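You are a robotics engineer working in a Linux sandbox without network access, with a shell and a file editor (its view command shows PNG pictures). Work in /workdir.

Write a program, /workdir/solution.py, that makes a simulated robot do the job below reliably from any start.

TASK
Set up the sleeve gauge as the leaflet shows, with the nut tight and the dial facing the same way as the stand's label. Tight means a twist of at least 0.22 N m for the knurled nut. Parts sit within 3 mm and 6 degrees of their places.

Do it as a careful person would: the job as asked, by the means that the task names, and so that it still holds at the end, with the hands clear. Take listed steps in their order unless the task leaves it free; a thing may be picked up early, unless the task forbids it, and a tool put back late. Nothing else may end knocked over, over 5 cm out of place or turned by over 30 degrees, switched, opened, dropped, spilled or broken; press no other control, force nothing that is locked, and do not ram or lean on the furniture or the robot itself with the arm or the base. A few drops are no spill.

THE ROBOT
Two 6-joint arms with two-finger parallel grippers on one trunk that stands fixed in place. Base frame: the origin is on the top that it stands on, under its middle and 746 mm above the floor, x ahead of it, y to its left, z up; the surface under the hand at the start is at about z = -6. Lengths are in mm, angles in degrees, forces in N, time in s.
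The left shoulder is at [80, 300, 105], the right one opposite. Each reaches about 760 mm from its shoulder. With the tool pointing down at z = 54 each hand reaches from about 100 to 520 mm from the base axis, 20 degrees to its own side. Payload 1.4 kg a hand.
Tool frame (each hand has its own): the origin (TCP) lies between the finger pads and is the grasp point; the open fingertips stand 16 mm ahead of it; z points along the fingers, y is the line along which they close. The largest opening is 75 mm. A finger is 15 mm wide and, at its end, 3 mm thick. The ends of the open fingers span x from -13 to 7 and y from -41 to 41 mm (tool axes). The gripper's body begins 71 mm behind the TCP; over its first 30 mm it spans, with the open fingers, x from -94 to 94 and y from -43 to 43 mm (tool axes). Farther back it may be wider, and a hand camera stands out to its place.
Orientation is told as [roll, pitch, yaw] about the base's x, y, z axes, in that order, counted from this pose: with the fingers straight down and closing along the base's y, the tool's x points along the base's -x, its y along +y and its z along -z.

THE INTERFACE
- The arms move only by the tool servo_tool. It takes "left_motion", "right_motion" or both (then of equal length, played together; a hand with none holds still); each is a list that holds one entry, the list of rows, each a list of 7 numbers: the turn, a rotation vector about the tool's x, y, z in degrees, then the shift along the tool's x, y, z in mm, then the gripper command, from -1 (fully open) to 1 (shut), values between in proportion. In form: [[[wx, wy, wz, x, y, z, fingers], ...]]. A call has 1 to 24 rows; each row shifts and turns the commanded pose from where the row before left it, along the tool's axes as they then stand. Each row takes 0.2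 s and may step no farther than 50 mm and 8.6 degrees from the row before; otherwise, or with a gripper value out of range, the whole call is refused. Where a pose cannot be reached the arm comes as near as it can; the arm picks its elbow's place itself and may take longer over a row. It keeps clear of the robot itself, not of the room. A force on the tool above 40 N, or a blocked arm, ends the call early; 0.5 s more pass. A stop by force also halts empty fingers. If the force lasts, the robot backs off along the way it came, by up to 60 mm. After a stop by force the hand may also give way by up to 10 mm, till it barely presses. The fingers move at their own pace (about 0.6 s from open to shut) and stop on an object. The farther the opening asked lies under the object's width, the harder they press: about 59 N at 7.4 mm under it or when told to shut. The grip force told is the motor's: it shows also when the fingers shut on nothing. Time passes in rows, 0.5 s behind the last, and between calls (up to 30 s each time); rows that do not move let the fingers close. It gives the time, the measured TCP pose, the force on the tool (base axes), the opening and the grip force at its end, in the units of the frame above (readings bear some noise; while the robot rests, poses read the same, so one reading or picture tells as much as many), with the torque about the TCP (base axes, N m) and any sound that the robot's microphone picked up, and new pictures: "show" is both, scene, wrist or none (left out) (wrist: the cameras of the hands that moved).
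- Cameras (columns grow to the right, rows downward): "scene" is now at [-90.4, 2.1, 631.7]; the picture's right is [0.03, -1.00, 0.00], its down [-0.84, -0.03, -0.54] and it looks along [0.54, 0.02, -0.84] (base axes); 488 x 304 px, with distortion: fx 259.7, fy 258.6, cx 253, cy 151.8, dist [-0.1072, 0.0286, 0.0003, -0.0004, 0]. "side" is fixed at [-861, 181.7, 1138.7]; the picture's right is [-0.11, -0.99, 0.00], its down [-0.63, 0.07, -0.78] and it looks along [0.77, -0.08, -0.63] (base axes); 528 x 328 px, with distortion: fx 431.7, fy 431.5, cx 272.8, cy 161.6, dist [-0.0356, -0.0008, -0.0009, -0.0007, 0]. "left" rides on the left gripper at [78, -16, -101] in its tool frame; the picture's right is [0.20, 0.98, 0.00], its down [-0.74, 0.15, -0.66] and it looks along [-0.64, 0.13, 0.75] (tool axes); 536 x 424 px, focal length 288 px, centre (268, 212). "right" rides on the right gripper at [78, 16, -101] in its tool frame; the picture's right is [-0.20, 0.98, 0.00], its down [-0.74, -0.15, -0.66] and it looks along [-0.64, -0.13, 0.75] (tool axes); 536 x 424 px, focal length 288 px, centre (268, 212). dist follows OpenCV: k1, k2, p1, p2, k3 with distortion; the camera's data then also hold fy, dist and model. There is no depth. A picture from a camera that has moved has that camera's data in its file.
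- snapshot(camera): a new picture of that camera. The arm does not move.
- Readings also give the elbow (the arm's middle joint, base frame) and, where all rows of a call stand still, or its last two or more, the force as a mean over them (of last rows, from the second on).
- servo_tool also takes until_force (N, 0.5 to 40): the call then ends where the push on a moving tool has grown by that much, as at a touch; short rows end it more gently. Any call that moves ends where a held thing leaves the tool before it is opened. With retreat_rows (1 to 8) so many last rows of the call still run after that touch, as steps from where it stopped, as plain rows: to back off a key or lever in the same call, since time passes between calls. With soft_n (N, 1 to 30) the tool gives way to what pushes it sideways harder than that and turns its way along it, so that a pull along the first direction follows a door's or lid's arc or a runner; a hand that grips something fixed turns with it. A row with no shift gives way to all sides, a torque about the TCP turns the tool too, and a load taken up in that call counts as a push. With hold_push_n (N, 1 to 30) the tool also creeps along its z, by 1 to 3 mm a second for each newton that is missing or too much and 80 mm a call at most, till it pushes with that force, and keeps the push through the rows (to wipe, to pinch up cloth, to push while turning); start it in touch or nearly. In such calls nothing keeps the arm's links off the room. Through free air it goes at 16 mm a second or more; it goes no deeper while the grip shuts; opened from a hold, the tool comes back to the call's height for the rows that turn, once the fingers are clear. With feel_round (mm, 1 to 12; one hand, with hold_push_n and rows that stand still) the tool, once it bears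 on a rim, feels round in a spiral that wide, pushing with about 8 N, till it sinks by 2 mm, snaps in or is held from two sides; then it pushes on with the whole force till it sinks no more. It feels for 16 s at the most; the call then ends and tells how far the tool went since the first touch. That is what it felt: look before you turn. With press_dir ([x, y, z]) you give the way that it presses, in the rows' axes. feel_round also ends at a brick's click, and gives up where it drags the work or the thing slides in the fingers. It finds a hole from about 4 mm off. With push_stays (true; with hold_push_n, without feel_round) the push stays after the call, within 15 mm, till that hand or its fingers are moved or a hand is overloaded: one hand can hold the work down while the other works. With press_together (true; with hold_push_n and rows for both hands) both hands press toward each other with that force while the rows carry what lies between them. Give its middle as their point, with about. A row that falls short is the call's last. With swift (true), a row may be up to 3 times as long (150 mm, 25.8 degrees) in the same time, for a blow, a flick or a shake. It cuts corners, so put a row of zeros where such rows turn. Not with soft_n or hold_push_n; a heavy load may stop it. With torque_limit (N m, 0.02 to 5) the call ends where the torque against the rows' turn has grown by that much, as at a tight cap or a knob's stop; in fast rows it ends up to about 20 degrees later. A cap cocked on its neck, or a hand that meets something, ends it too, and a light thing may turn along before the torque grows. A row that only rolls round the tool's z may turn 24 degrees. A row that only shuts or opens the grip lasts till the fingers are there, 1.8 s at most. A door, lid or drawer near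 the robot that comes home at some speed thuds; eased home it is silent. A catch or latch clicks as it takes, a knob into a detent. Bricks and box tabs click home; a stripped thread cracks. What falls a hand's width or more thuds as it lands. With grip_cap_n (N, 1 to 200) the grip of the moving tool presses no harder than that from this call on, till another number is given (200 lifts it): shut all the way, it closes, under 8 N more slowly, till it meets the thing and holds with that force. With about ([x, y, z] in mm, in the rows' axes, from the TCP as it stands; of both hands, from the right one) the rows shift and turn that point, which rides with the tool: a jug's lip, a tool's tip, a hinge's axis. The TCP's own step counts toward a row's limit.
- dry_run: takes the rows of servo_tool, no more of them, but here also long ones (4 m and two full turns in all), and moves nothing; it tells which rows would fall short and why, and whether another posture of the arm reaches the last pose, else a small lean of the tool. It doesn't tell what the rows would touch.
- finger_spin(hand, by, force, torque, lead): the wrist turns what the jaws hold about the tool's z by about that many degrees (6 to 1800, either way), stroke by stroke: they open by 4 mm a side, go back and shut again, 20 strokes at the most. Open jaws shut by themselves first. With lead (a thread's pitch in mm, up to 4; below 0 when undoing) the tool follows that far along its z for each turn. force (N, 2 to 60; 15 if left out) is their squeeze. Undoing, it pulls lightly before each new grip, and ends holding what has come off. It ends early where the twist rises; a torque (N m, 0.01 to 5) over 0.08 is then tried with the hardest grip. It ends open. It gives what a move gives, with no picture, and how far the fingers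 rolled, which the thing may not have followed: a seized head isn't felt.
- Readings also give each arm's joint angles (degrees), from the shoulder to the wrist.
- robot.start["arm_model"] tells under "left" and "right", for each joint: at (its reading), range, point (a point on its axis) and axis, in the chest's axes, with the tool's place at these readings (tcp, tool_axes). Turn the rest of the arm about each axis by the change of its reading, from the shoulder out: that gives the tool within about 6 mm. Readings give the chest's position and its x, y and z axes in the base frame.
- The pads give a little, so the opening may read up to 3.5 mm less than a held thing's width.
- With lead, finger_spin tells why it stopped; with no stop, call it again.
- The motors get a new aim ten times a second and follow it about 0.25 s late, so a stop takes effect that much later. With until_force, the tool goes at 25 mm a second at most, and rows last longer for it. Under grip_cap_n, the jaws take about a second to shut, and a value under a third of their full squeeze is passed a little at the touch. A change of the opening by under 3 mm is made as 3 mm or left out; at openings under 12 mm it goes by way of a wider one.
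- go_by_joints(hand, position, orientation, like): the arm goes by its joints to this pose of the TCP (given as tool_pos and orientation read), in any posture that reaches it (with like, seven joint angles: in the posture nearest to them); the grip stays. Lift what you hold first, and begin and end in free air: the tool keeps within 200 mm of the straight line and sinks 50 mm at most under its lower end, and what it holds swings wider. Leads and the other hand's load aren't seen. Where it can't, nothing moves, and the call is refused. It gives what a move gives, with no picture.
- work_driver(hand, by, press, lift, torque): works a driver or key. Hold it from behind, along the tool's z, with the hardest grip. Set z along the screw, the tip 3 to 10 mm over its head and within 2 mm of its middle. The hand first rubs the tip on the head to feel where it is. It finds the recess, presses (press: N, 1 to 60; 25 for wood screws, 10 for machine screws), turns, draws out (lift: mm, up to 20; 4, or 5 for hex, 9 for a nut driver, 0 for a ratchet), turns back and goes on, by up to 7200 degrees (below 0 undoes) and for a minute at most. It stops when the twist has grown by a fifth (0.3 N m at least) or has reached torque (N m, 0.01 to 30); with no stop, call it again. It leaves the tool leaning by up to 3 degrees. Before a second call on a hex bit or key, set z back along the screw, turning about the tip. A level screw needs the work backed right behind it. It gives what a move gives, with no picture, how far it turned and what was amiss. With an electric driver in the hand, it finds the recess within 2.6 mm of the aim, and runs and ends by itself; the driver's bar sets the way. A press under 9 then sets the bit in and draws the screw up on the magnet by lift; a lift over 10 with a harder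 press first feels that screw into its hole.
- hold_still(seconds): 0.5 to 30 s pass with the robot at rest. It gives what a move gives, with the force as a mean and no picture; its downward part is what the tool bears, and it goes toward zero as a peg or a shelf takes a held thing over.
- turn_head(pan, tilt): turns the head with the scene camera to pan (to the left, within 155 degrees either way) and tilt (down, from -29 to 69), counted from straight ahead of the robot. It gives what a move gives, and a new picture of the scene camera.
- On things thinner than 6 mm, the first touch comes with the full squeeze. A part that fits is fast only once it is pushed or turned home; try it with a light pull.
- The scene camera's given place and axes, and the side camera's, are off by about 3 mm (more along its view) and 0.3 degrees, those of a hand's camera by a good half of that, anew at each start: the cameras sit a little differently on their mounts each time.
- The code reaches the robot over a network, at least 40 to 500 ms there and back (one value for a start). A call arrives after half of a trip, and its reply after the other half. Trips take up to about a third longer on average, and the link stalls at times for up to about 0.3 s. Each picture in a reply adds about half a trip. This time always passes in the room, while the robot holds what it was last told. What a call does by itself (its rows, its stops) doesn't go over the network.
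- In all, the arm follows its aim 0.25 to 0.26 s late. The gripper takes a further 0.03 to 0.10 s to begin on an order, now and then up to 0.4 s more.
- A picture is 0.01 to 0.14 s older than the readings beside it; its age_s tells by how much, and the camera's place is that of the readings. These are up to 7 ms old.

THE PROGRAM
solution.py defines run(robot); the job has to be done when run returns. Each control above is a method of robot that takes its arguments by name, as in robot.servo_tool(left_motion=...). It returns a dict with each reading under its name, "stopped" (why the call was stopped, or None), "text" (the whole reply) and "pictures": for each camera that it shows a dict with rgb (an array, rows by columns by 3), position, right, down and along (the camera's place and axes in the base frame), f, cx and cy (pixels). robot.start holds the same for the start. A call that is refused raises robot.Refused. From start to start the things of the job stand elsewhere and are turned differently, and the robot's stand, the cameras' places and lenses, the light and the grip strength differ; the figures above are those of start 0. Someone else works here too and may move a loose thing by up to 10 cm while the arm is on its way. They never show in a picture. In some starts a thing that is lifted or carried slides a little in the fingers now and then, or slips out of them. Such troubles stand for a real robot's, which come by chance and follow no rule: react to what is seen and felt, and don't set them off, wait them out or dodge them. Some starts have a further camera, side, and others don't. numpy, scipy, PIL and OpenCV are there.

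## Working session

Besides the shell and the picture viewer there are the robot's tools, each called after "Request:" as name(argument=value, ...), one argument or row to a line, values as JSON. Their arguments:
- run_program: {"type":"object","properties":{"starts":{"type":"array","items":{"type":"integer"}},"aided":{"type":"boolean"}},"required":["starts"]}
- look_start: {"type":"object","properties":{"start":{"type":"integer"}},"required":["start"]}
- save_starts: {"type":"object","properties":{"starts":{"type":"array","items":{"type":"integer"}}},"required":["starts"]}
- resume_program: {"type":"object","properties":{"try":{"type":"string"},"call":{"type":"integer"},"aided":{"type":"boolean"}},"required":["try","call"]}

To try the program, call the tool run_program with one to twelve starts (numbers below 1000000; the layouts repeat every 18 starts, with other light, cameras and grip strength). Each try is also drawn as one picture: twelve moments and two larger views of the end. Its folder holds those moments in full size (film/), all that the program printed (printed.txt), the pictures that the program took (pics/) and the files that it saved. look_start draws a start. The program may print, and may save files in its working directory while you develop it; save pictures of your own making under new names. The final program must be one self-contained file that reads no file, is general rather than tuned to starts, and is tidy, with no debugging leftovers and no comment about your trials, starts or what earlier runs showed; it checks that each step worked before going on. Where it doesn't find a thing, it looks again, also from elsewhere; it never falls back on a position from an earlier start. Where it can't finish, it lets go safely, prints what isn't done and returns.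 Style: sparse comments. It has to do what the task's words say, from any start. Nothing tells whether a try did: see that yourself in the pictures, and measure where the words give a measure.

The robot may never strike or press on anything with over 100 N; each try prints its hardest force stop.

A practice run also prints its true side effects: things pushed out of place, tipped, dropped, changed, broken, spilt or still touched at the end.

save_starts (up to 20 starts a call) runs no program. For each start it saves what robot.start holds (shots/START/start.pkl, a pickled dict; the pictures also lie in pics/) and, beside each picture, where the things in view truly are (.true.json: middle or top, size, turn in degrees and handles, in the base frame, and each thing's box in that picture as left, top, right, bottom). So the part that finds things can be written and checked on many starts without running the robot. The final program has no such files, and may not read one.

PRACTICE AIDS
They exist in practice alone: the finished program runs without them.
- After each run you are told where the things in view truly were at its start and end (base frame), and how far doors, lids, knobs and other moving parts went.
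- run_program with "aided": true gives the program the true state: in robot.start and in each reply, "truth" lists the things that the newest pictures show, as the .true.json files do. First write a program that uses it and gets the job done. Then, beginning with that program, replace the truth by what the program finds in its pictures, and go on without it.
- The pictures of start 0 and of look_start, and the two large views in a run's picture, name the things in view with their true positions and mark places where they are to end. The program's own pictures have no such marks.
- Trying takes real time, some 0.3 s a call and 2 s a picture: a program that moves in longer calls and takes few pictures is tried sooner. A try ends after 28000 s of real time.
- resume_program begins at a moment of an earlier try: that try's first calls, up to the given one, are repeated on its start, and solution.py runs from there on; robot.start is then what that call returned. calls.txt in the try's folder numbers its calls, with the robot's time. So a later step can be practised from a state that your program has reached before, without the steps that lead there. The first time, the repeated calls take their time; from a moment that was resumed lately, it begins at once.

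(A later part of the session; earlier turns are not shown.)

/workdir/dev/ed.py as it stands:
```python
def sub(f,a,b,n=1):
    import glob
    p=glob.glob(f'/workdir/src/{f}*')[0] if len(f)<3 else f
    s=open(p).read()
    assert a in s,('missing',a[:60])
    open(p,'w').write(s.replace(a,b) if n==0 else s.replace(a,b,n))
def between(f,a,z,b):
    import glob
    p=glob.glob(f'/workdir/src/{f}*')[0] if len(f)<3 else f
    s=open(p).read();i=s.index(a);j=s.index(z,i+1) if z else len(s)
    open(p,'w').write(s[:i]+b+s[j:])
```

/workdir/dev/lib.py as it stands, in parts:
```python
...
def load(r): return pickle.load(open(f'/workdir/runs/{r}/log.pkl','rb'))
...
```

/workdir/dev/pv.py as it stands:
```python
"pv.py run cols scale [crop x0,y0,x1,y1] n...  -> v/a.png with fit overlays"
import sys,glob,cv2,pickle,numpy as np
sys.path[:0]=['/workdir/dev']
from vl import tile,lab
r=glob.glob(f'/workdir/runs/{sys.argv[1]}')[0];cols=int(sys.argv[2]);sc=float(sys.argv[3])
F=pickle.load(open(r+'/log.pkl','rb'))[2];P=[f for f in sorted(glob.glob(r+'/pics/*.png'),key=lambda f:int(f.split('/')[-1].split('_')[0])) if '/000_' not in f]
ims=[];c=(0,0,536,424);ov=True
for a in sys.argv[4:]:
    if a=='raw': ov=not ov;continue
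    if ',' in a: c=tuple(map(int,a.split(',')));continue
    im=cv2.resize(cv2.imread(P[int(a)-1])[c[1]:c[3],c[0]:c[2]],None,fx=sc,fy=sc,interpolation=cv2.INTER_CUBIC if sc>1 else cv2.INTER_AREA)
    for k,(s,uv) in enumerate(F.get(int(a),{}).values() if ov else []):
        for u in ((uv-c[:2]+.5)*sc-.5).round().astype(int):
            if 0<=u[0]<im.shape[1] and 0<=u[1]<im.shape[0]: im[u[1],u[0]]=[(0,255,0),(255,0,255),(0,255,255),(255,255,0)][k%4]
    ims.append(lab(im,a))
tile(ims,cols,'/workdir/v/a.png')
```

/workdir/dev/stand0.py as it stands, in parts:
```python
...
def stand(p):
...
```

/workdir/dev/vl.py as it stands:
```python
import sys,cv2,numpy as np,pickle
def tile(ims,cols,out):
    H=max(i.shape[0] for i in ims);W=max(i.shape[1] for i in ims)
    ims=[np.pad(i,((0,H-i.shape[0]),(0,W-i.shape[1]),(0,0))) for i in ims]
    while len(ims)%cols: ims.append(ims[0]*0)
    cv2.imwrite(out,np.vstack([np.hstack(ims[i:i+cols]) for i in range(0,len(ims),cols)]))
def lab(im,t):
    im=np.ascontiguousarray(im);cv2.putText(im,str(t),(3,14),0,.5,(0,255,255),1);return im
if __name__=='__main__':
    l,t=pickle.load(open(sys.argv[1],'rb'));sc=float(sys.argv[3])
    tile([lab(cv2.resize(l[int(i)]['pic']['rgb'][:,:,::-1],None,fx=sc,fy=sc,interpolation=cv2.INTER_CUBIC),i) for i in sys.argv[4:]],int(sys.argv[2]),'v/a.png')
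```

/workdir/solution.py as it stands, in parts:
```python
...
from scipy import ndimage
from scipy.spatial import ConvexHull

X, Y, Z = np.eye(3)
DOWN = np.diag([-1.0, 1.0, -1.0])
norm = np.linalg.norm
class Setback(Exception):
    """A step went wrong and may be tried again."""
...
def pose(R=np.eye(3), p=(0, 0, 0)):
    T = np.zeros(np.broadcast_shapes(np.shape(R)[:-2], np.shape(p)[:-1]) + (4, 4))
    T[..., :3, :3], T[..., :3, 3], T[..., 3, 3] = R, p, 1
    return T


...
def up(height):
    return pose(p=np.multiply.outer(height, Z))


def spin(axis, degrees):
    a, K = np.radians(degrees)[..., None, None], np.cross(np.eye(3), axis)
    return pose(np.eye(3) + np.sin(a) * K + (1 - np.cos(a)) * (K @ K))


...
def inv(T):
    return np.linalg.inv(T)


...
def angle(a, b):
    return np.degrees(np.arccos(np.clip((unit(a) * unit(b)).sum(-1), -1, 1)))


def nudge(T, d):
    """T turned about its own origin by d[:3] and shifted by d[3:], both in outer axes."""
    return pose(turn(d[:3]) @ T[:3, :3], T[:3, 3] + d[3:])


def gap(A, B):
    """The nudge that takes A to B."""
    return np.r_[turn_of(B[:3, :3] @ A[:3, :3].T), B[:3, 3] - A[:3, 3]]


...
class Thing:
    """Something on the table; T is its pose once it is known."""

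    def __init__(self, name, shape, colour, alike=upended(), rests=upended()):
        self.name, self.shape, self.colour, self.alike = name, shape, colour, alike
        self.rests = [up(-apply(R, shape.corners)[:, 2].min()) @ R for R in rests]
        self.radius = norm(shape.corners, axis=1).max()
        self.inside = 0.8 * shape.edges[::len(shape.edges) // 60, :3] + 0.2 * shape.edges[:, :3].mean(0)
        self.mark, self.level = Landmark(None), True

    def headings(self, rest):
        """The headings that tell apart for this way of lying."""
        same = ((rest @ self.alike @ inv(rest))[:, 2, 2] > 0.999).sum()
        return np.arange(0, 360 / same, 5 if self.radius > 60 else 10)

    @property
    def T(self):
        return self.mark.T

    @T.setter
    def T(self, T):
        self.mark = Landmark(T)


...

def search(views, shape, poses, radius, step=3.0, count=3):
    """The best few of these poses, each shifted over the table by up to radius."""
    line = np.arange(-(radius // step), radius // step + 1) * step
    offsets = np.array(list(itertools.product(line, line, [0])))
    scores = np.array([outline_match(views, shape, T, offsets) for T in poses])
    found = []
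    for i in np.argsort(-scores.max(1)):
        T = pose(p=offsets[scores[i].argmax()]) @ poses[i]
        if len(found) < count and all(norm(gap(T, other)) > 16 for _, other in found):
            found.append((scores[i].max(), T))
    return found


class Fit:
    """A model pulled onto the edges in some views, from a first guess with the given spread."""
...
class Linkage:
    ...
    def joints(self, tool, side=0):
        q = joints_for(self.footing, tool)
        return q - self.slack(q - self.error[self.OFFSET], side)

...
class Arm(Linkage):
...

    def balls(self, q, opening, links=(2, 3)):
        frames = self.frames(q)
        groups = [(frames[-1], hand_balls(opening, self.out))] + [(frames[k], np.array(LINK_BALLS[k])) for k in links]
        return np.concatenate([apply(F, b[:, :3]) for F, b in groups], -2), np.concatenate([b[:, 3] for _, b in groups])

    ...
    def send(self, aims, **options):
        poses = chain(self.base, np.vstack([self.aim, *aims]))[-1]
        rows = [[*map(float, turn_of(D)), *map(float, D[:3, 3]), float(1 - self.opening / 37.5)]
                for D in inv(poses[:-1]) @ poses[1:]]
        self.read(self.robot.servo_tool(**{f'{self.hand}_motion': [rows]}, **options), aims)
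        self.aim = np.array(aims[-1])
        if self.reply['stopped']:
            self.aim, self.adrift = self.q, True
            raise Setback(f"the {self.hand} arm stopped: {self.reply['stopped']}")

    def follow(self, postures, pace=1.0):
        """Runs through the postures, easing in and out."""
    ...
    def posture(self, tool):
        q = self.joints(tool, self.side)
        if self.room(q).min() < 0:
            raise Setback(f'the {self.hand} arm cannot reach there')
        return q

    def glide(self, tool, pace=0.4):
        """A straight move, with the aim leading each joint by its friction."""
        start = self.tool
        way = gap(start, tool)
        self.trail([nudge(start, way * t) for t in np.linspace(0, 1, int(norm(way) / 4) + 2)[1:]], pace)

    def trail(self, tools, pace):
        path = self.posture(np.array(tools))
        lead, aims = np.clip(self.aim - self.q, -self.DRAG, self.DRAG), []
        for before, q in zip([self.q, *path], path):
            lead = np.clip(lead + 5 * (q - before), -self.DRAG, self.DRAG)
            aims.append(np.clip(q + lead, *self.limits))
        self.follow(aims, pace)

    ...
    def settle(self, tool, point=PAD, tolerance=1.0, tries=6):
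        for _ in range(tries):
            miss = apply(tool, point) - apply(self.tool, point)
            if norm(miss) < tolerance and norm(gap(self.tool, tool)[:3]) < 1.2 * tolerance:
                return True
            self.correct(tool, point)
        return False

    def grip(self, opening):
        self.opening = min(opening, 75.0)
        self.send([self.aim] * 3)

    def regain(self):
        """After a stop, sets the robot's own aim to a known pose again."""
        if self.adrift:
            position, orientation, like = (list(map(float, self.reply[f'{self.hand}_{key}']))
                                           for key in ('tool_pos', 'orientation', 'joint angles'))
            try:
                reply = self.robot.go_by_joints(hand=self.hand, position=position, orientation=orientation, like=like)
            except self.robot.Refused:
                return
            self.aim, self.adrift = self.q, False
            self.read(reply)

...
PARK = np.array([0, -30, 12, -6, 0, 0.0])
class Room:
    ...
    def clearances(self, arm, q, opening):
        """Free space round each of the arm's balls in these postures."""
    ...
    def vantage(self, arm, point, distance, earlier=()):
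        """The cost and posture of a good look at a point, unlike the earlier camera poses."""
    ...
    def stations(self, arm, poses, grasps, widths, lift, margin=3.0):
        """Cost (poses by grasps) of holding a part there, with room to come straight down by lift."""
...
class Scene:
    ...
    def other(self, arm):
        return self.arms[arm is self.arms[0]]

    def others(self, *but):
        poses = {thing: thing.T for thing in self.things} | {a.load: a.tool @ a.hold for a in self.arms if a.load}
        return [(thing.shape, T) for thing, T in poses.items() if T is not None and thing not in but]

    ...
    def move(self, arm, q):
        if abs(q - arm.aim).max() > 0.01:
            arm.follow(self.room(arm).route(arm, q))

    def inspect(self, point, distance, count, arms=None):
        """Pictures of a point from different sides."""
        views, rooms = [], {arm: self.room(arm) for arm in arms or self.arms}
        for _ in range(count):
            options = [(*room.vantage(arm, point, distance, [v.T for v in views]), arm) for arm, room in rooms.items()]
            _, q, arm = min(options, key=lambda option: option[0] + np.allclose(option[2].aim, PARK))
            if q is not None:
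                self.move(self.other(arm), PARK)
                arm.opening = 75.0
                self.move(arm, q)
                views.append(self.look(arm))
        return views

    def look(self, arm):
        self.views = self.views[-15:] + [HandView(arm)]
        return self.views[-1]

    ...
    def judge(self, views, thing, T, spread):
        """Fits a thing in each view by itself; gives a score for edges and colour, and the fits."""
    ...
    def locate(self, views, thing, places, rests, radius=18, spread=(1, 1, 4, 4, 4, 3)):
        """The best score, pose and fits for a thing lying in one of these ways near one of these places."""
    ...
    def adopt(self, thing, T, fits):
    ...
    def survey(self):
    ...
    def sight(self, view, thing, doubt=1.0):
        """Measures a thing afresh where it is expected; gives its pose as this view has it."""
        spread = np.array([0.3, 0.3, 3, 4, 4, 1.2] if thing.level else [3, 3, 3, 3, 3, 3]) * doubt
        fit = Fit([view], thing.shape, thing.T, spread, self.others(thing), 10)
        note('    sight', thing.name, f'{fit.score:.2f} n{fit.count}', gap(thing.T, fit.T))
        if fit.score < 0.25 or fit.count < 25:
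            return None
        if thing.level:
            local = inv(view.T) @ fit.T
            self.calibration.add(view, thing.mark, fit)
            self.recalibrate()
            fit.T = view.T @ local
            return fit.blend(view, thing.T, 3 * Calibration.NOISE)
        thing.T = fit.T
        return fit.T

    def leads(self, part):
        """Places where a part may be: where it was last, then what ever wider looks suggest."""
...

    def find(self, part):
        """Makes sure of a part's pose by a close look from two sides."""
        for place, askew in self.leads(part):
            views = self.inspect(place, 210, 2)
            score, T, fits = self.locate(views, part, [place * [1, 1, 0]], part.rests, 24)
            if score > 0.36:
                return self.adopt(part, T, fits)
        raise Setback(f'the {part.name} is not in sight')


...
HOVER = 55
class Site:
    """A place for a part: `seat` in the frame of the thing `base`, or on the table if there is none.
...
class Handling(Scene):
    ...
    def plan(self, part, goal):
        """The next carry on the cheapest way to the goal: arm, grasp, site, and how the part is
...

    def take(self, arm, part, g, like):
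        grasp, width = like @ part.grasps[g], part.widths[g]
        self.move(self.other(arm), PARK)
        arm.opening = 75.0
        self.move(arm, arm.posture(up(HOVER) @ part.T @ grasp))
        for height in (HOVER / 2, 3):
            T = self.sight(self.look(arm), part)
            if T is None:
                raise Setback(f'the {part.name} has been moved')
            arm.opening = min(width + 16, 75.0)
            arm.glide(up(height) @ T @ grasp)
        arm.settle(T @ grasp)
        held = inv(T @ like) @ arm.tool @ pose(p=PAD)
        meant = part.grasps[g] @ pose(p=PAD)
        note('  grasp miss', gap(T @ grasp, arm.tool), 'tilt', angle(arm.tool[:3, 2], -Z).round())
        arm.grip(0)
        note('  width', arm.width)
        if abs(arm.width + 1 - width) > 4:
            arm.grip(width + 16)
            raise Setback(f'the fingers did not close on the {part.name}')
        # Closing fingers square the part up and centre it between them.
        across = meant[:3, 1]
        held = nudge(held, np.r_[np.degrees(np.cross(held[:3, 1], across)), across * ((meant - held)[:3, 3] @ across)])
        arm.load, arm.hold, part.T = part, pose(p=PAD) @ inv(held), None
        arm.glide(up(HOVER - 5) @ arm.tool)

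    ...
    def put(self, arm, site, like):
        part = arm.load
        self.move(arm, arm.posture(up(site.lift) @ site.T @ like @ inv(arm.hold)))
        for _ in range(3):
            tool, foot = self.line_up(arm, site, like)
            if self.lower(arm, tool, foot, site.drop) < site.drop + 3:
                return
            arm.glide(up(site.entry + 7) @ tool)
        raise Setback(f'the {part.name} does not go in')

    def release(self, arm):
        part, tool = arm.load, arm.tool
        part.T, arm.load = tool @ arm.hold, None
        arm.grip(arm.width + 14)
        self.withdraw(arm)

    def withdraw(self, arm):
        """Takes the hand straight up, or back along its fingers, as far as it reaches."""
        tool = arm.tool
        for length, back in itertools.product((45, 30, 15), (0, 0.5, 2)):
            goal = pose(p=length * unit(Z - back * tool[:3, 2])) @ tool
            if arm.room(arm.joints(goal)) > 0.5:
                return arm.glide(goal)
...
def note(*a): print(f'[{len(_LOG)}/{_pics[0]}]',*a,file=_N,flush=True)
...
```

```bash
cd /workdir && dev/n 015_start1 | sed -n '/== nut/,$p' | grep -v -E "off|miss"| head -70; sed -n '/== nut/,$p' runs/015_start1/notes.txt | grep '~'
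```

```text
[272/56] == nut
[277/58] plan nut left grasp 7 site 1 cost 4.6 pick 0.4 put 0.2
[280/59] sight nut 0.69 n127 [0.1 0.1 0.7 0.4 -0.6 -2.1]
[282/60] sight nut 0.66 n135 [0.1 0.3 0.9 0.6 -0.2 -1.7]
[285/60] width 34.8
[288/61] hold nut 0.60 n94 [0.2 1.3 0 -1.5 0.3 0.]
[288/61] sight stand 0.68 n214 [0.1 0.2 0.1 -0.4 -0.5 0.8]
[290/62] hold nut 0.58 n96 [0.1 0.9 0 -0.6 0.2 0.8]
[290/62] sight stand 0.62 n212 [0 0 0.1 -0.1 -1 0.5]
[294/63] nut [([260.0, 40.0, 104.0], 4.0, 0)] [([260.0, 41.0, 83.0], 50.0, 0)]
[294/63] stroke 0 0 -110 w 34.9
[295/63] y -30 [-0.2 0.2 0.1 -0.7 -0.1 0.1] [1.7 -2.6 1.7] [0.03, -0.19, 0.02] [-0.2 -0.7 0.8 0.2 -0.2 -0.4] []
[296/63] y -60 [0 0.2 0.3 -0.7 0.2 0.1] [-0.6 -0.6 -2.3] [-0.14, -0.29, 0.06] [-0.3 -0.8 1 -0.1 -0.3 -0.6] []
[297/63] y -90 [-0.2 0.5 0 -1.3 0.1 -0.2] [2.8 -3.8 4.] [0.45, 0.15, 0.09] [-0.4 -0.7 0.9 0 0 -0.3] []
[298/64] nut [([260.0, 40.0, 103.0], -87.0, 0)]
[300/64] Traceback (most recent call last):
 File "solution.py", line 1453, in run
 try: (globals().get('trial') or _main)(_Rec(robot))
 File "solution.py", line 1482, in trial
 y0=min(run_.max(),run_.min()+180);arm.grip(50);arm.trail(at(np.arange(0,y0+1,5.)),1.2);arm.settle(at(y0));arm.grip(0)
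 File "solution.py", line 801, in trail
 self.follow(aims, pace)
 File "solution.py", line 781, in follow
 self.send(np.array([np.interp(at, rows, joint) for joint in path.T]).T)
 File "solution.py", line 762, in send
 self.read(self.robot.servo_tool(**{f'{self.hand}_motion': [rows]}, **options), aims)
 File "solution.py", line 1433, in f
 rep=getattr(s.r,n)(**k);c=dict(rep)
Refused: row 6 steps farther than a row can; nothing moved

[300/64] cpu 32
[293/62] ~       level 3.2 [ 1.  -0.5  0.5] [ 0.7  0.4 -0. ] [ 0.6  1.8 -0.7]
         ~~~~~~~~~~~~~~~~~~~~~~~~~~~~~~~~~^^^^^^^^^^^^^
                                                   ~~~~~~~~~^^^^^^^^^^^^^^^^^^^^^^^^^^^^^^
    ~~~~~~~~~~~^^^^^^^^^^^^
    ~~~~~~~~~^^^^^^^^^^^^^^^^^^^^^^^^^^^^^^^^^^^^^^^^^^^^^^^^^^^^^^^^^^^^^^
              ~~~~~~~~~~~~~~~~~~~~~^^^^^^^^^^^^^^^^^^^^^^^^^^^^^^^^^^^^^^^^^^^^^^
           ~~~~~~~~~~~~^^
```

```bash
cd /workdir && sed -i 's/5.)),1.2)/5.)),1)/' dev/x_t1.py && cat > dev/x_replay.py <<'E'
import glob as _g
class _Replay:
    def __init__(s,run,n,live=None):
        r=_g.glob('/workdir/runs/'+run)[0];s.log,s.start,_=pickle.load(open(r+'/log.pkl','rb'));s.n=n;s.i=0;s.live=live
        s.Refused=live.Refused if live else type('Refused',(Exception,),{})
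        s.P=iter([f for f in sorted(_g.glob(r+'/pics/*.png'),key=lambda f:int(f.split('/')[-1].split('_')[0])) if '/000_' not in f])
    def __getattr__(s,name):
        def f(**k):
            if s.i>=s.n: return getattr(s.live,name)(**k)
            n,kk,rep=s.log[s.i];s.i+=1
            assert n==name and set(k)==set(kk),('replay differs',s.i)
            for p in (rep.get('pictures') or {}).values(): p['rgb']=cv2.imread(next(s.P))[:,:,::-1]
            return rep
        return f
E
dev/b x_t1; cat dev/x_replay.py >> solution.py; echo "_r=run
def run(robot): _r(_Replay('015_start1',294,robot))" >> solution.py
```

```text
(no output)
```

Request:
resume_program(
  try="015_start1",
  call=294,
  aided=true,
)

```text
start 1: the program ran to its end; ended at 896 s after 161 calls; force stops 0; side effects: none; picture: runs/016_start1/film.png
truly, at the start (base frame, mm): vee block middle [151.0, -7.0, 6.0], turned 123.0 degrees; test sleeve middle [260.0, 383.0, 20.0], turned -95.0 degrees; brass spacer middle [280.0, 213.0, 19.0], turned -66.0 degrees; gauge arm middle [144.0, -155.0, -3.0], turned 109.0 degrees; thick washer middle [355.0, -251.0, 16.0], turned -95.0 degrees; dial gauge middle [426.0, 20.0, 0.0], turned 89.0 degrees; knurled nut middle [432.0, 141.0, 0.0], turned 36.0 degrees; dial holder middle [358.0, -211.0, 6.0], turned -95.0 degrees; sleeve rest middle [260.0, 383.0, 2.0], turned -95.0 degrees; leaflet middle [622.0, 92.0, 124.0], turned -89.0 degrees
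truly, at the end (base frame, mm): vee block middle [249.0, 114.0, 28.0], turned -81.0 degrees; test sleeve middle [249.0, 114.0, 46.0], turned -81.0 degrees; brass spacer middle [260.0, 41.0, 41.0], turned -77.0 degrees; gauge arm middle [258.0, 52.0, 74.0], turned -81.0 degrees; thick washer middle [260.0, 41.0, 83.0], turned 49.0 degrees; dial gauge middle [426.0, 20.0, 0.0], turned 89.0 degrees; knurled nut middle [260.0, 40.0, 95.0], turned -20.0 degrees; dial holder middle [358.0, -211.0, 6.0], turned -95.0 degrees; leaflet middle [622.0, 92.0, 124.0], turned -89.0 degrees; sleeve rest middle [260.0, 383.0, 2.0], turned -95.0 degrees
^^^^^^^^^^^^^^^^^^^^^^^^^^^^^^^^^^^^^^^
  File "solution.py", line 766, in send
    raise Setback(f"the {self.hand} arm stopped: {self.reply['stopped']}")
<run_path>.Setback: the left arm stopped: stopped in row 6 (left hand): the held thing left the tool; the commanded pose is now the measured one
```

```bash
cd /workdir && dev/n '016*' | sed -n '/stroke 0/,$p' | grep -v -E "off|miss"| head -70
```

```text
[294/63] stroke 0 0 -110 w 34.9
[295/63] y -30 [-0.2 0.1 0.2 -0.5 0.1 0.1] [0.3 -3.6 2.] [0.18, -0.34, 0.06] [-0.3 -0.6 0.7 0.3 -0.3 -0.5] []
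[296/63] y -60 [-0.1 0.3 0.1 -1 -0.1 -0.1] [0 -3.4 0.9] [0.13, -0.18, 0.05] [-0.3 -0.8 0.9 0 -0.2 -0.5] []
[297/63] y -90 [0 0.4 0.1 -1.7 0.3 -0.2] [0.5 0.3 0.1] [0.19, 0.1, 0.07] [-0.3 -0.7 0.9 -0.1 -0.2 -0.5] []
[298/64] nut [([260.0, 40.0, 103.0], -87.0, 0)]
[302/64] stroke 1 160 -20 w 34.3
[303/64] y 130 [0.2 0.3 0.3 0.7 0.6 -0.2] [-0.9 2.8 0.7] [-0.19, 0.02, 0.09] [-0.3 0.5 0.2 -1.3 -0.4 -0.5] []
[304/64] y 100 [0.2 0.2 -0.1 0.6 0.6 -0.2] [0.5 -0.1 1.9] [0.04, 0.01, 0.04] [-0.5 0.5 0.3 -1.3 -0.4 -0.2] []
[305/64] y 70 [0.1 0.1 0.1 0.7 0.8 -0.2] [0.7 -1.5 -0.5] [-0.04, -0.21, 0.05] [-0.4 -0.9 1 0 -0.5 -0.4] []
[306/64] y 40 [0.3 -0.1 0.1 0.7 0.9 -0.6] [1.6 -1.2 0.9] [0.04, 0.02, 0.05] [-0.4 -0.9 1 0 -0.8 -0.4] []
[307/64] y 10 [0.4 -0.1 0.1 0.8 1.5 -0.5] [-1 0 -0.1] [-0.04, -0.2, 0.06] [-0.4 -0.9 1 -0.1 -0.8 -0.4] []
[308/64] y -20 [0.3 -0.2 0 1.5 1.1 -0.6] [2.1 -2.1 0.] [0.05, 0.02, 0.1] [-0.1 -0.9 1 0.1 0.1 -0.3] []
[309/65] nut [([260.0, 40.0, 103.0], 93.0, 0)]
[317/65] stroke 2 180 0 w 34.3
[318/65] y 150 [0 0.5 0 -0.1 -0.4 -0.5] [-3.1 2.5 0.3] [-0.04, -0.19, 0.03] [-0.4 0.4 0.3 -1.3 -0.1 -0.3] []
[319/65] y 120 [0.1 0.4 0 -0.1 -0.7 -0.5] [-3.2 2.4 -0.3] [0.05, -0.12, 0.0] [-0.3 0.4 0.4 -1.3 -0.2 -0.4] []
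[320/65] y 90 [0.2 0.2 0.2 -0.6 -0.2 -0.6] [-1.6 -1.5 -0.1] [0.15, -0.1, 0.04] [-0.2 -1 1.1 -0.1 -0.5 -0.6] []
[321/65] y 60 [0.1 0.1 -0.1 -0.2 -0.1 -0.4] [0.9 -1.9 0.8] [0.11, -0.33, 0.06] [-0.3 -0.9 1 0.1 -0.4 -0.3] []
[322/65] y 30 [0.2 0.3 0.3 -0.4 -0.2 -0.5] [-1.2 -0.6 -0.6] [-0.2, -0.53, 0.04] [-0.3 -1.1 1.2 -0.2 -0.3 -0.7] []
[323/65] y 0 [0.4 0.2 0.1 0.3 0.2 -0.8] [1.1 -1.8 1.1] [-0.18, 0.01, 0.02] [0.1 -1.2 1.2 -0.2 0.4 -0.5] []
[324/66] nut [([260.0, 40.0, 102.0], -86.0, 0)]
[331/66] stroke 3 180 0 w 34.3
[332/66] y 150 [0 0.2 0 0.3 -0.9 -0.2] [0 0.3 2.3] [0.45, 0.13, 0.08] [-0.3 0.5 0.3 -1.1 -0.3 -0.3] []
[333/66] y 120 [-0.1 0.1 -0.2 0.6 -1.3 -0.5] [-3.4 2.5 -0.6] [0.12, -0.34, 0.06] [-0.3 0.5 0.3 -1 -0.3 -0.2] []
[334/66] y 90 [0 -0.1 0.1 -0.4 -1.1 -0.6] [-1.8 0.9 -0.1] [0.01, -0.18, 0.07] [-0.1 -0.4 0.3 0.3 -0.5 -0.7] []
[335/66] y 60 [0.1 0.1 0 -0.3 -1.3 -0.4] [0 -0.9 -0.1] [-0.23, -0.56, 0.08] [-0.2 -1.1 1.2 0 -0.5 -0.5] []
[336/66] y 30 [0 0.3 0 -1.1 -0.4 -0.8] [-3.2 0.5 0.6] [-0.17, -0.55, 0.07] [-0.3 -0.9 1 0 -0.2 -0.4] []
[337/66] y 0 [0.2 0.3 -0.2 -0.6 0.3 -0.4] [2.2 -3.1 -0.7] [0.1, 0.13, 0.05] [0.1 -1 1.1 -0.2 0.6 -0.2] []
[338/67] nut [([260.0, 40.0, 101.0], 93.0, 0)]
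[344/67] stroke 4 180 0 w 34.3
[345/67] y 150 [0 0.4 0.5 0.6 -0.2 -0.6] [-2.5 -0.5 0.3] [0.29, -0.22, 0.09] [-0.3 0.5 0.2 -1.2 -0.2 -0.6] []
[346/67] y 120 [0.1 0.2 0.1 -0.2 -0.9 -0.5] [-1.9 1.3 -0.2] [0.06, 0.02, 0.07] [-0.2 0.5 0.2 -1.1 -0.5 -0.6] []
[347/67] y 90 [0.1 0.1 0 -0.3 -0.6 -0.6] [-1.5 1.9 -0.1] [-0.11, -0.18, 0.08] [-0.2 0 0.2 0 -0.5 -0.5] []
[348/67] y 60 [0.1 0 0.1 -0.4 -0.2 -0.6] [2 0.1 0.2] [-0.05, -0.02, 0.05] [-0.2 -0.9 0.9 0.2 -0.6 -0.6] []
[349/67] y 30 [-0.1 0 0.3 0.4 -0.2 -0.5] [1.9 -4.6 0.2] [0.1, -0.21, 0.07] [-0.4 -0.9 0.9 0.3 -0.5 -0.6] []
[350/67] y 0 [0.3 0.2 0.1 0.5 0.5 -0.9] [1.5 -0.5 0.3] [-0.4, -0.21, 0.04] [-0.2 -1.1 1.1 -0.1 0.5 -0.4] []
[351/68] nut [([260.0, 40.0, 100.0], -86.0, 0)]
[357/68] stroke 5 180 0 w 34.3
[358/68] y 150 [-0.1 0.1 0.3 0.9 -1.1 -1.4] [-0.1 -1.3 1.1] [0.64, 0.11, 0.08] [-0.3 0.5 0.1 -0.8 -0.4 -0.6] []
[359/68] y 120 [-0.1 0.1 0 0.5 -1.9 -1.6] [-1.3 0.3 -0.5] [0.25, -0.19, 0.09] [-0.2 0.4 0.1 -0.6 -0.4 -0.5] []
[360/68] y 90 [0.2 0.1 0 0.1 -1.4 -1.7] [-2.5 2.7 0.] [-0.14, -0.33, 0.05] [-0.1 0.1 0.2 0.1 -0.6 -0.5] []
[361/68] y 60 [0.2 0.1 -0.1 -0.5 -1.1 -1.6] [-0.6 -2.4 -0.8] [-0.01, -0.48, 0.05] [-0.1 -1.1 1 0.2 -0.5 -0.4] []
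[362/68] y 30 [0 0.3 0 -0.8 -0.8 -1.6] [-1.5 -1.1 -1.] [-0.46, -0.73, 0.1] [-0.2 -1 0.9 0.2 -0.2 -0.4] []
[363/68] y 0 [0.2 0.5 0 -1.3 -0.1 -1.8] [1.1 -2.7 0.2] [0.07, 0.01, 0.05] [-0.1 -1 0.9 0 0.8 -0.4] []
[364/69] nut [([260.0, 40.0, 99.0], 94.0, 0)]
[372/69] stroke 6 180 0 w 34.3
[373/69] y 150 [0.1 0.4 0 0.3 -0.5 -0.7] [-3.7 0.4 -0.9] [0.1, -0.26, 0.04] [-0.2 0.4 0.3 -1.3 -0.3 -0.3] []
[374/69] y 120 [0.2 0.3 0.2 0.1 -0.4 -0.6] [-3.5 1.2 0.4] [0.1, -0.21, 0.02] [-0.3 0.4 0.3 -1 -0.4 -0.6] []
[375/69] y 90 [0.2 0.1 0.1 -0.1 -0.5 -0.8] [-4.1 2.8 -0.7] [-0.02, -0.36, 0.03] [-0.2 0.5 0.2 0 -0.6 -0.6] []
[376/69] y 60 [0.1 -0.1 0.1 0.7 -0.1 -0.6] [1.7 -3.1 0.9] [-0.1, -0.11, 0.03] [-0.3 -0.9 0.9 0.2 -0.6 -0.5] []
[377/69] y 30 [0 -0.1 -0.4 0.5 -0.2 -0.7] [1.6 -3.2 1.7] [0.19, 0.04, 0.07] [-0.3 -0.9 0.9 0.2 -0.6 0.] []
[378/69] y 0 [0.1 0 0.1 1.1 0.1 -0.7] [1.6 -1 0.6] [-0.12, -0.16, 0.08] [-0.4 -1 1 0.1 0.4 -0.3] []
[379/70] nut [([260.0, 40.0, 98.0], -86.0, 0)]
[389/70] stroke 7 180 0 w 34.3
[390/70] y 150 [-0.1 0.5 0 -0.6 -0.5 0.5] [-3.3 1.1 -1.] [0.06, -0.12, 0.11] [-0.2 0.5 0.3 -1.4 0 -0.4] []
[391/70] y 120 [-0.1 0.3 0.1 -0.9 -0.5 0.3] [-0.3 1.1 0.9] [0.18, -0.16, 0.05] [-0.3 0.8 0.1 -0.6 -0.2 -0.5] []
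[392/70] y 90 [0.2 0.3 0.1 -0.7 -0.1 0.2] [-1.9 1 0.] [0.16, -0.24, 0.07] [-0.3 0.6 0.3 -0.3 -0.4 -0.6] []
[393/70] y 60 [0 0.1 -0.2 -0.1 -0.3 0.4] [0.6 -3.6 0.5] [0.11, -0.4, 0.05] [-0.3 -0.8 1.1 -0.1 -0.4 -0.2] []
[394/70] y 30 [-0.3 0.1 0.1 0.3 -0.2 0.4] [1.8 -3.5 1.] [0.18, -0.17, 0.05] [-0.4 -0.7 0.9 0.2 -0.3 -0.3] []
[395/70] y 0 [0.1 0.1 0.1 0.4 0.2 0.3] [1.6 -1.7 0.1] [-0.22, -0.04, 0.08] [-0.4 -0.9 1.2 -0.1 0.5 -0.4] []
[396/71] nut [([260.0, 40.0, 97.0], 94.0, 0)]
[403/71] stroke 8 180 0 w 34.3
[404/71] y 150 [-0.1 0 0.3 0 -0.7 0.5] [0 -0.9 -0.4] [0.37, 0.0, 0.06] [-0.1 0.8 0.1 -1.1 -0.4 -0.7] []
[405/71] y 120 [0.1 0.1 0.2 -0.6 -1.2 0.3] [-1.3 0.4 0.8] [0.28, -0.16, 0.07] [-0.1 0.6 0.3 -0.6 -0.5 -0.7] []
[406/71] y 90 [0.1 0 0 0 -1.1 0.1] [-3 2 0.] [0.11, -0.34, 0.02] [-0.2 0.6 0.2 0 -0.6 -0.5] []
[407/71] y 60 [-0.1 -0.2 -0.1 -0.7 -1 0.5] [0.8 -3 -0.5] [-0.12, -0.47, 0.05] [-0.1 -0.7 0.9 0.2 -0.5 -0.5] []
[408/71] y 30 [-0.2 0.1 0 -1 -0.9 0.3] [-0.7 -0.1 -1.1] [-0.44, -0.65, 0.04] [-0.2 -0.7 1 0.1 -0.2 -0.5] []
[409/71] y 0 [-0.1 0.4 0 -1.2 -0.6 0.3] [0.1 -0.7 -0.4] [-0.2, -0.1, 0.02] [-0.3 -0.9 1.1 -0.2 0.9 -0.4] []
[410/72] nut [([260.0, 40.0, 96.0], -86.0, 0)]
[417/72] stroke 9 180 0 w 34.4
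```

```bash
cd /workdir && dev/n '016*' | sed -n '/stroke 9/,$p' | grep -v -E "off|miss"| head -36 | sed 's/\[\]//' | cut -c1-125
```

```text
[417/72] stroke 9 180 0 w 34.4
[418/72] y 150 [0 0.2 0.1 -0.4 0 0.7] [-2.7 1.8 0.2] [0.37, 0.0, 0.1] [-0.1 0.7 0.2 -1.3 -0.4 -0.5] 
[419/72] y 120 [0 0.1 0 -0.4 0.4 0.7] [-0.4 -0.1 1.1] [0.31, -0.07, 0.06] [-0.3 0.9 0 -0.6 -0.4 -0.4] 
[420/72] y 90 [0.2 -0.1 -0.2 0 0.6 0.3] [-2.1 1.9 0.3] [0.06, -0.33, 0.03] [-0.3 0.9 0 0 -0.7 -0.2] 
[421/72] y 60 [0.2 -0.1 0 0 1.2 0.3] [-1.5 0.5 0.5] [-0.18, -0.42, -0.01] [-0.3 0.3 0.9 -0.1 -0.7 -0.3] 
[422/72] y 30 [0.3 -0.1 -0.4 0.4 0.8 0.7] [0.6 -1.4 0.3] [0.09, -0.08, 0.04] [-0.3 -0.8 1.2 -0.3 -0.7 0.1] 
[423/72] y 0 [0.1 -0.1 0.3 1.1 0.6 0.5] [1.6 2.2 -0.5] [-0.73, -0.28, 0.03] [-0.5 -0.9 1.2 -0.1 0.4 -0.5] 
[424/73] nut [([260.0, 40.0, 96.0], 95.0, 0)]
[434/73] stroke 10 180 0 w 34.3
[435/73] y 150 [-0.1 0.2 0.2 0.7 -0.5 0.2] [-1.5 -1.3 -0.5] [0.51, 0.04, 0.07] [-0.2 0.5 0.3 -1.2 -0.3 -0.4] 
[436/73] y 120 [0.1 0.1 0.1 -0.1 -1.1 0.1] [-1.4 0.4 -0.6] [0.21, -0.08, 0.05] [-0.2 0.5 0.3 -0.6 -0.4 -0.6] 
[437/73] y 90 [0.1 0.1 0.1 0.4 -0.6 0.] [-1.9 0.6 -0.6] [0.06, -0.38, 0.06] [-0.3 0.5 0.4 -0.1 -0.5 -0.5] 
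[438/73] y 60 [0.1 0.4 4.8 -1.8 -0.5 0.2] [-1.2 -2.1 0.9] [0.01, -0.34, 0.79] [-0.5 -1 1.3 0.2 -0.5 -5.] 
[439/74] nut [([260.0, 40.0, 95.0], -18.0, 0)]
[445/74] stroke 11 115 -65 w 34.9
[446/74] y 85 [-0.2 0.1 5.2 2.5 -1.7 1.] [-1.8 0.3 1.] [0.39, 0.09, 0.81] [-0.7 0.6 0.4 -1.4 -0.9 -5.1] 
[447/75] nut [([260.0, 40.0, 95.0], -19.0, 0)]
[453/75] stroke 12 25 -155 w 34.8
[454/75] y -5 [0.2 0.3 4.6 0.7 0.1 0.2] [-2.4 1.4 0.7] [0.19, 0.0, 0.76] [-0.6 0.7 0.1 -1.5 -0.9 -4.6] 
[455/75] STOP stopped in row 6 (left hand): the held thing left the tool; the commanded pose is now the measured one
[455/75] Traceback (most recent call last):
 File "solution.py", line 1453, in run
 try: (globals().get('trial') or _main)(_Rec(robot))
 File "solution.py", line 1485, in trial
 arm.trail(at(np.arange(y-5,y-31,-5.),-2),1)
 File "solution.py", line 801, in trail
 self.follow(aims, pace)
 File "solution.py", line 781, in follow
 self.send(np.array([np.interp(at, rows, joint) for joint in path.T]).T)
 File "solution.py", line 766, in send
 raise Setback(f"the {self.hand} arm stopped: {self.reply['stopped']}")
<run_path>.Setback: the left arm stopped: stopped in row 6 (left hand): the held thing left the tool; the commanded pose is n

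[455/75] cpu 29
```

```bash
cd /workdir
PYTHONPATH=dev python - <<'E'
from ed import *
sub('f',"""            self.aim, self.adrift = self.q, True
""","""            self.aim, self.adrift = self.q, 'now the measured one' not in self.reply['stopped']
""")
sub('f',"""    def regain(self):""","""    def relax(self):
        self.follow([self.q + np.clip(self.aim - self.q, -self.DRAG / 2, self.DRAG / 2)], 0.4)

    def regain(self):""")
between('d',"def search(","    scores =",'''def search(views, shape, poses, radius, step=3.0, count=3, level=True):
    """The best few of these poses, each shifted by up to radius."""
    line = np.arange(-(radius // step), radius // step + 1) * step
    offsets = np.array(list(itertools.product(line, line, [0] if level else line)))
''')
between('h',"    def find(self, part)",None,'''    def locate_askew(self, views, part, place):
        """As locate, for a part that may lean in any way."""
        rng = np.random.default_rng(0)
        poses = pose(Rotation.from_quat(rng.normal(size=(300 if part.round else 2500, 4))).as_matrix(), place)
        poses = list(poses) + [part.T] * (part.T is not None)
        for radius, step, count, scatter in ((20, 4, 14, 7), (8, 4, 6, 3), (4, 2, 4, 0)):
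            found = [T for _, T in search(views, part.shape, poses, radius, step, count, level=False)]
            poses = found + [nudge(T, np.r_[d, 0, 0, 0]) for T in found for d in rng.normal(size=(60, 3)) * scatter]
        fit = max((Fit(views, part.shape, T, [5] * 6, self.others(part)) for T in found), key=lambda f: f.score)
        note('    askew', part.name, fit.T[:3, 3], fit.T[:3, 2], fit.score, self.judge(views, part, fit.T, [2] * 6)[::2])
        return self.judge(views, part, fit.T, [2] * 6)[0], fit.T

    def find(self, part):
        """Makes sure of a part's pose by a close look from two sides."""
        for place, askew in self.leads(part):
            views = self.inspect(place, 210, 2)
            score, T, fits = self.locate(views, part, [place * [1, 1, 0]], part.rests, 24)
            if askew:
                tilted_score, tilted = self.locate_askew(views + self.inspect(place, 260, 1, earlier=views), part, place)
                if tilted_score > max(0.42, score + 0.08):
                    part.T, part.level = tilted, False
                    return
            if score > 0.38:
                return self.adopt(part, T, fits)
        raise Setback(f'the {part.name} is not in sight')
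''')
sub('h',"def inspect(self, point, distance, count, arms=None):","def inspect(self, point, distance, count, arms=None, earlier=()):")
sub('h',"""            options = [(*room.vantage(arm, point, distance, [v.T for v in views]), arm) for arm, room in rooms.items()]
""","""            eyes = [view.T for view in (*earlier, *views)]
            options = [(*room.vantage(arm, point, distance, eyes), arm) for arm, room in rooms.items()]
""")
sub('a',"from scipy.spatial import ConvexHull\n","from scipy.spatial import ConvexHull\nfrom scipy.spatial.transform import Rotation\n")
between('i',"    def take(self","        held = inv(T","""    def reach(self, arm, part, grasp, width):
        \"\"\"Brings the open fingers round a part, looking on the way; gives the part's pose.\"\"\"
        self.move(self.other(arm), PARK)
        arm.opening = 75.0
        self.move(arm, arm.posture(up(HOVER) @ part.T @ grasp))
        for height in (HOVER / 2, 4):
            T = self.sight(self.look(arm), part)
            if T is None:
                raise Setback(f'the {part.name} has been moved')
            arm.opening = min(width + 16, 75.0)
            arm.glide(up(height) @ T @ grasp)
        arm.settle(T @ grasp)
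        return T

    def take(self, arm, part, g, like):
        grasp, width = like @ part.grasps[g], part.widths[g]
        T = self.reach(arm, part, grasp, width)
""")
sub('i',"""        part, tool = arm.load, arm.tool
        part.T, arm.load = tool @ arm.hold, None
        arm.grip(arm.width + 14)
""","""        arm.relax()
        arm.load.T, arm.load.level, arm.load = arm.tool @ arm.hold, False, None
        arm.grip(arm.width + 16)
""")
sub('i',"""site.drop + 3:
                return
""","""site.drop + 3:
                if site.drop:
                    arm.settle(up(site.drop) @ tool, foot, 0.8)
                return
""")
E
cat > src/j_job.py <<'E'


# ----------------------------------------------------------------- the job

PITCH, TIGHT = 1.75, 0.35


class Job(Handling):
    """The leaflet's steps, each one checked and tried again if need be."""

    def seated(self, part, views):
        """Whether the views show a part in its seat."""
        seats = self.stand.T @ part.seat @ part.alike
        seat = seats[norm(seats - part.T, axis=(1, 2)).argmin()]
        fit = max((Fit(views, part.shape, T, [2] * 6, self.others(part)) for T in (seat, part.T)), key=lambda f: f.score)
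        miss = gap(seat, fit.T)
        askew = angle(seat[:3, 2], fit.T[:3, 2]) if part.round else norm(miss[:3])
        note('  seated', part.name, f'{fit.score:.2f} n{fit.count}', miss)
        if fit.score > 0.25 and norm(miss[3:]) < 2.3 and askew < 4.5:
            part.T = seat
            return True
        return False

    def views_of(self, part, arm):
        """Two views of a part's seat, each placed by the stand as it shows there."""
        views = [self.look(arm)]
        views += self.inspect((self.stand.T @ part.seat)[:3, 3], 200, 1, earlier=views)
        seen = [(view, inv(T) @ view.T) for view in views if (T := self.sight(view, self.stand)) is not None]
        for view, eye in seen:
            view.T = self.stand.T @ eye
        return views

    def about_stud(self, tool, degrees):
        axis = self.stand.T @ self.nut.seat
        return axis @ spin(Z, degrees) @ inv(axis) @ tool

    def arc(self, arm, room, tool, lift):
        """How far the tool can swing about the stud either way, at this height and lifted."""
        yaws = np.arange(-235, 236, 5)
        low, high = (arm.joints(self.about_stud(up(h) @ tool, yaws)) for h in (0, lift))
        free = room.clearances(arm, np.nan_to_num(low), 50)
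        good = (arm.room(low) > 4) & (arm.room(high) > 3) & (free[:, 6:].min(1) > 0) & (free[:, 30:].min(1) > 10)
        runs = ndimage.label(good | (yaws == 0))[0]
        return yaws[runs == runs[yaws == 0]][[0, -1]]

    def stroke(self, arm, degrees):
        """Turns the held nut clockwise; tells whether it came tight."""
        start, turned, strained = arm.tool, 0, 0
        while turned < degrees or strained:
            steps = turned + np.linspace(0, 3 if strained else min(20, degrees - turned), 5)[1:]
            arm.trail(up(-1 - steps * PITCH / 360) @ self.about_stud(start, -steps), 1)
            turned, twist = steps[-1], arm.reply[f'{arm.hand}_moment'][2]
            strained = strained + 1 if twist > TIGHT else 0
            (note if twist > 0.2 else fine)('      twist', turned, twist, arm.aim - arm.q, arm.reply[f'{arm.hand}_gripper_force'])
            if strained == 2:
                break
        arm.relax()
        return bool(strained)

    def start_nut(self, arm, site, like):
        low, high = self.arc(arm, self.room(arm), site.T @ like @ inv(arm.hold), site.lift)
        high = min(high - 5, max(0, low + 120))
        self.put(arm, site, spin(Z, high) @ like)
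        self.stroke(arm, high - low - 5)
        self.release(arm)
        return high - low

    def run_nut_down(self, turned):
        nut, options = self.nut, []
        seat = self.stand.T @ nut.seat
        for arm in self.arms:
            room = self.room(arm, nut)
            costs = room.stations(arm, seat @ nut.alike, nut.grasps, nut.widths, 30)
            for g in np.flatnonzero(np.isfinite(costs.min(0)) & (nut.costs == 0)):
                tool = seat @ nut.alike[costs[:, g].argmin()] @ nut.grasps[g]
                low, high = self.arc(arm, room, tool, 30)
                span = min(high - low - 5, 180)
                options.append((span - 5 * costs[:, g].min(), span, arm, self.about_stud(tool, (low + high + span) / 2)))
        _, span, arm, tool = max(options, key=lambda option: option[0])
        note('  strokes', arm.hand, span, 'tilt', angle(tool[:3, 2], -Z).round(), 'first', turned)
        self.move(self.other(arm), PARK)
        arm.opening = 52.0
        self.move(arm, arm.posture(up(30) @ tool))
        while turned < (nut.entry + 4) * 360 / PITCH:
            start = up(max(0, nut.entry - turned * PITCH / 360)) @ tool
            arm.settle(start)
            arm.grip(30)
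            if abs(arm.width - 35) > 3:
                break
            tight = self.stroke(arm, span)
            arm.grip(52)
            if tight:
                note('  tight after', turned)
                nut.T = seat
                self.withdraw(arm)
                return arm
            arm.trail(self.about_stud(start, np.linspace(-span, 0, 30)), 1)
            turned += span
        raise Setback('the nut does not come tight')

    def install(self, part):
        goal = Site(self.stand, part.seat, part.entry, part.drop)
        if part is self.nut:
            goal = Site(self.stand, up(part.entry) @ part.seat, 2)
        for _ in range(12):
            try:
                self.find(part)
                arm, g, site, taken_as, put_as = self.plan(part, goal)
                self.take(arm, part, g, taken_as)
                if part is self.nut and site is goal:
                    arm = self.run_nut_down(self.start_nut(arm, site, put_as))
                else:
                    self.put(arm, site, put_as)
                    self.release(arm)
                    part.level = site.base is None
                if site is goal and self.seated(part, self.views_of(part, arm)):
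                    return
            except (Setback, self.robot.Refused) as trouble:
                print(f'{part.name}: {trouble}')
                note('SETBACK', trouble)
                self.recover()
        raise Setback(f'the {part.name} could not be fitted')

    def recover(self):
        for arm in self.arms:
            arm.regain()
            if arm.load and arm.width < 10:
                arm.load.T, arm.load = arm.tool @ arm.hold, None
            if arm.load:
                raise Setback('load')
            if not np.allclose(arm.aim, PARK):
                arm.relax()
                arm.grip(max(arm.opening, arm.width + 10))
                self.withdraw(arm)


def run(robot):
    job = Job(robot)
    job.survey()
    for part in job.parts:
        note('==', part.name)
        job.install(part)
    for arm in job.arms:
        job.move(arm, PARK)
E
PYTHONPATH=dev python - <<'E'
from ed import *
between('j',"        start, turned, strained","    def start_nut","""        start, tight = arm.tool, False
        for steps in np.linspace(0, degrees, 4 * (degrees // 21 + 1) + 1)[1:].reshape(-1, 4):
            arm.trail(up(-1 - steps * PITCH / 360) @ self.about_stud(start, -steps), 1)
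            (note if arm.twist > 0.2 else fine)('      twist', steps[-1], arm.twist, arm.aim - arm.q, arm.reply[f'{arm.hand}_gripper_force'])
            if arm.twist > TIGHT:
                arm.send([arm.aim] * 4)
                note('      twist mean', arm.twist)
                if tight := arm.twist > TIGHT:
                    break
        arm.relax()
        return tight

""")
sub('f',"""    def balls(self""","""    @property
    def twist(self):
        return self.reply[f'{self.hand}_moment'][2]

    def balls(self""")
E
dev/b
```

```text
(no output)
```

Request:
run_program(
  starts=[1,0],
  aided=true,
)

```text
start 1: the program ran to its end; ended at 1255 s after 674 calls; force stops 0; side effects: none; picture: runs/017_start1/film.png
truly, at the start (base frame, mm): vee block middle [151.0, -7.0, 6.0], turned 123.0 degrees; test sleeve middle [260.0, 383.0, 20.0], turned -95.0 degrees; brass spacer middle [280.0, 213.0, 19.0], turned -66.0 degrees; gauge arm middle [144.0, -155.0, -3.0], turned 109.0 degrees; thick washer middle [355.0, -251.0, 16.0], turned -95.0 degrees; dial gauge middle [426.0, 20.0, 0.0], turned 89.0 degrees; knurled nut middle [432.0, 141.0, 0.0], turned 36.0 degrees; dial holder middle [358.0, -211.0, 6.0], turned -95.0 degrees; sleeve rest middle [260.0, 383.0, 2.0], turned -95.0 degrees; leaflet middle [622.0, 92.0, 124.0], turned -89.0 degrees
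truly, at the end (base frame, mm): vee block middle [249.0, 114.0, 28.0], turned -81.0 degrees; test sleeve middle [248.0, 114.0, 46.0], turned -81.0 degrees; brass spacer middle [260.0, 41.0, 41.0], turned -75.0 degrees; gauge arm middle [258.0, 52.0, 74.0], turned -81.0 degrees; thick washer middle [261.0, 40.0, 83.0], turned -78.0 degrees; dial gauge middle [249.0, 114.0, 103.0], turned -80.0 degrees; knurled nut middle [260.0, 40.0, 95.0], turned -1.0 degrees; sleeve rest middle [260.0, 383.0, 2.0], turned -95.0 degrees; dial holder middle [358.0, -211.0, 6.0], turned -95.0 degrees

start 0: the program ran to its end; ended at 1095 s after 645 calls; force stops 0; side effects: none; picture: runs/017_start0/film.png
truly, at the start (base frame, mm): vee block middle [450.0, 109.0, 9.0], turned 19.0 degrees; test sleeve middle [322.0, 353.0, 23.0], turned -45.0 degrees; brass spacer middle [315.0, 273.0, 22.0], turned -175.0 degrees; gauge arm middle [178.0, -161.0, 0.0], turned 176.0 degrees; thick washer middle [454.0, -256.0, 19.0], turned -74.0 degrees; dial gauge middle [592.0, -152.0, 3.0], turned 57.0 degrees; knurled nut middle [201.0, 28.0, 3.0], turned -16.0 degrees; sleeve rest middle [322.0, 353.0, 5.0], turned -45.0 degrees; dial holder middle [443.0, -218.0, 9.0], turned -74.0 degrees; leaflet middle [633.0, 154.0, 127.0], turned -75.0 degrees
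truly, at the end (base frame, mm): vee block middle [294.0, 111.0, 31.0], turned 100.0 degrees; test sleeve middle [294.0, 111.0, 49.0], turned -80.0 degrees; brass spacer middle [307.0, 36.0, 44.0], turned 123.0 degrees; gauge arm middle [305.0, 49.0, 77.0], turned -80.0 degrees; thick washer middle [307.0, 36.0, 86.0], turned 67.0 degrees; dial gauge middle [294.0, 110.0, 106.0], turned -79.0 degrees; knurled nut middle [307.0, 37.0, 98.0], turned 65.0 degrees; sleeve rest middle [322.0, 353.0, 5.0], turned -45.0 degrees; dial holder middle [443.0, -218.0, 9.0], turned -75.0 degrees
washer: the fingers did not close on the washer
```

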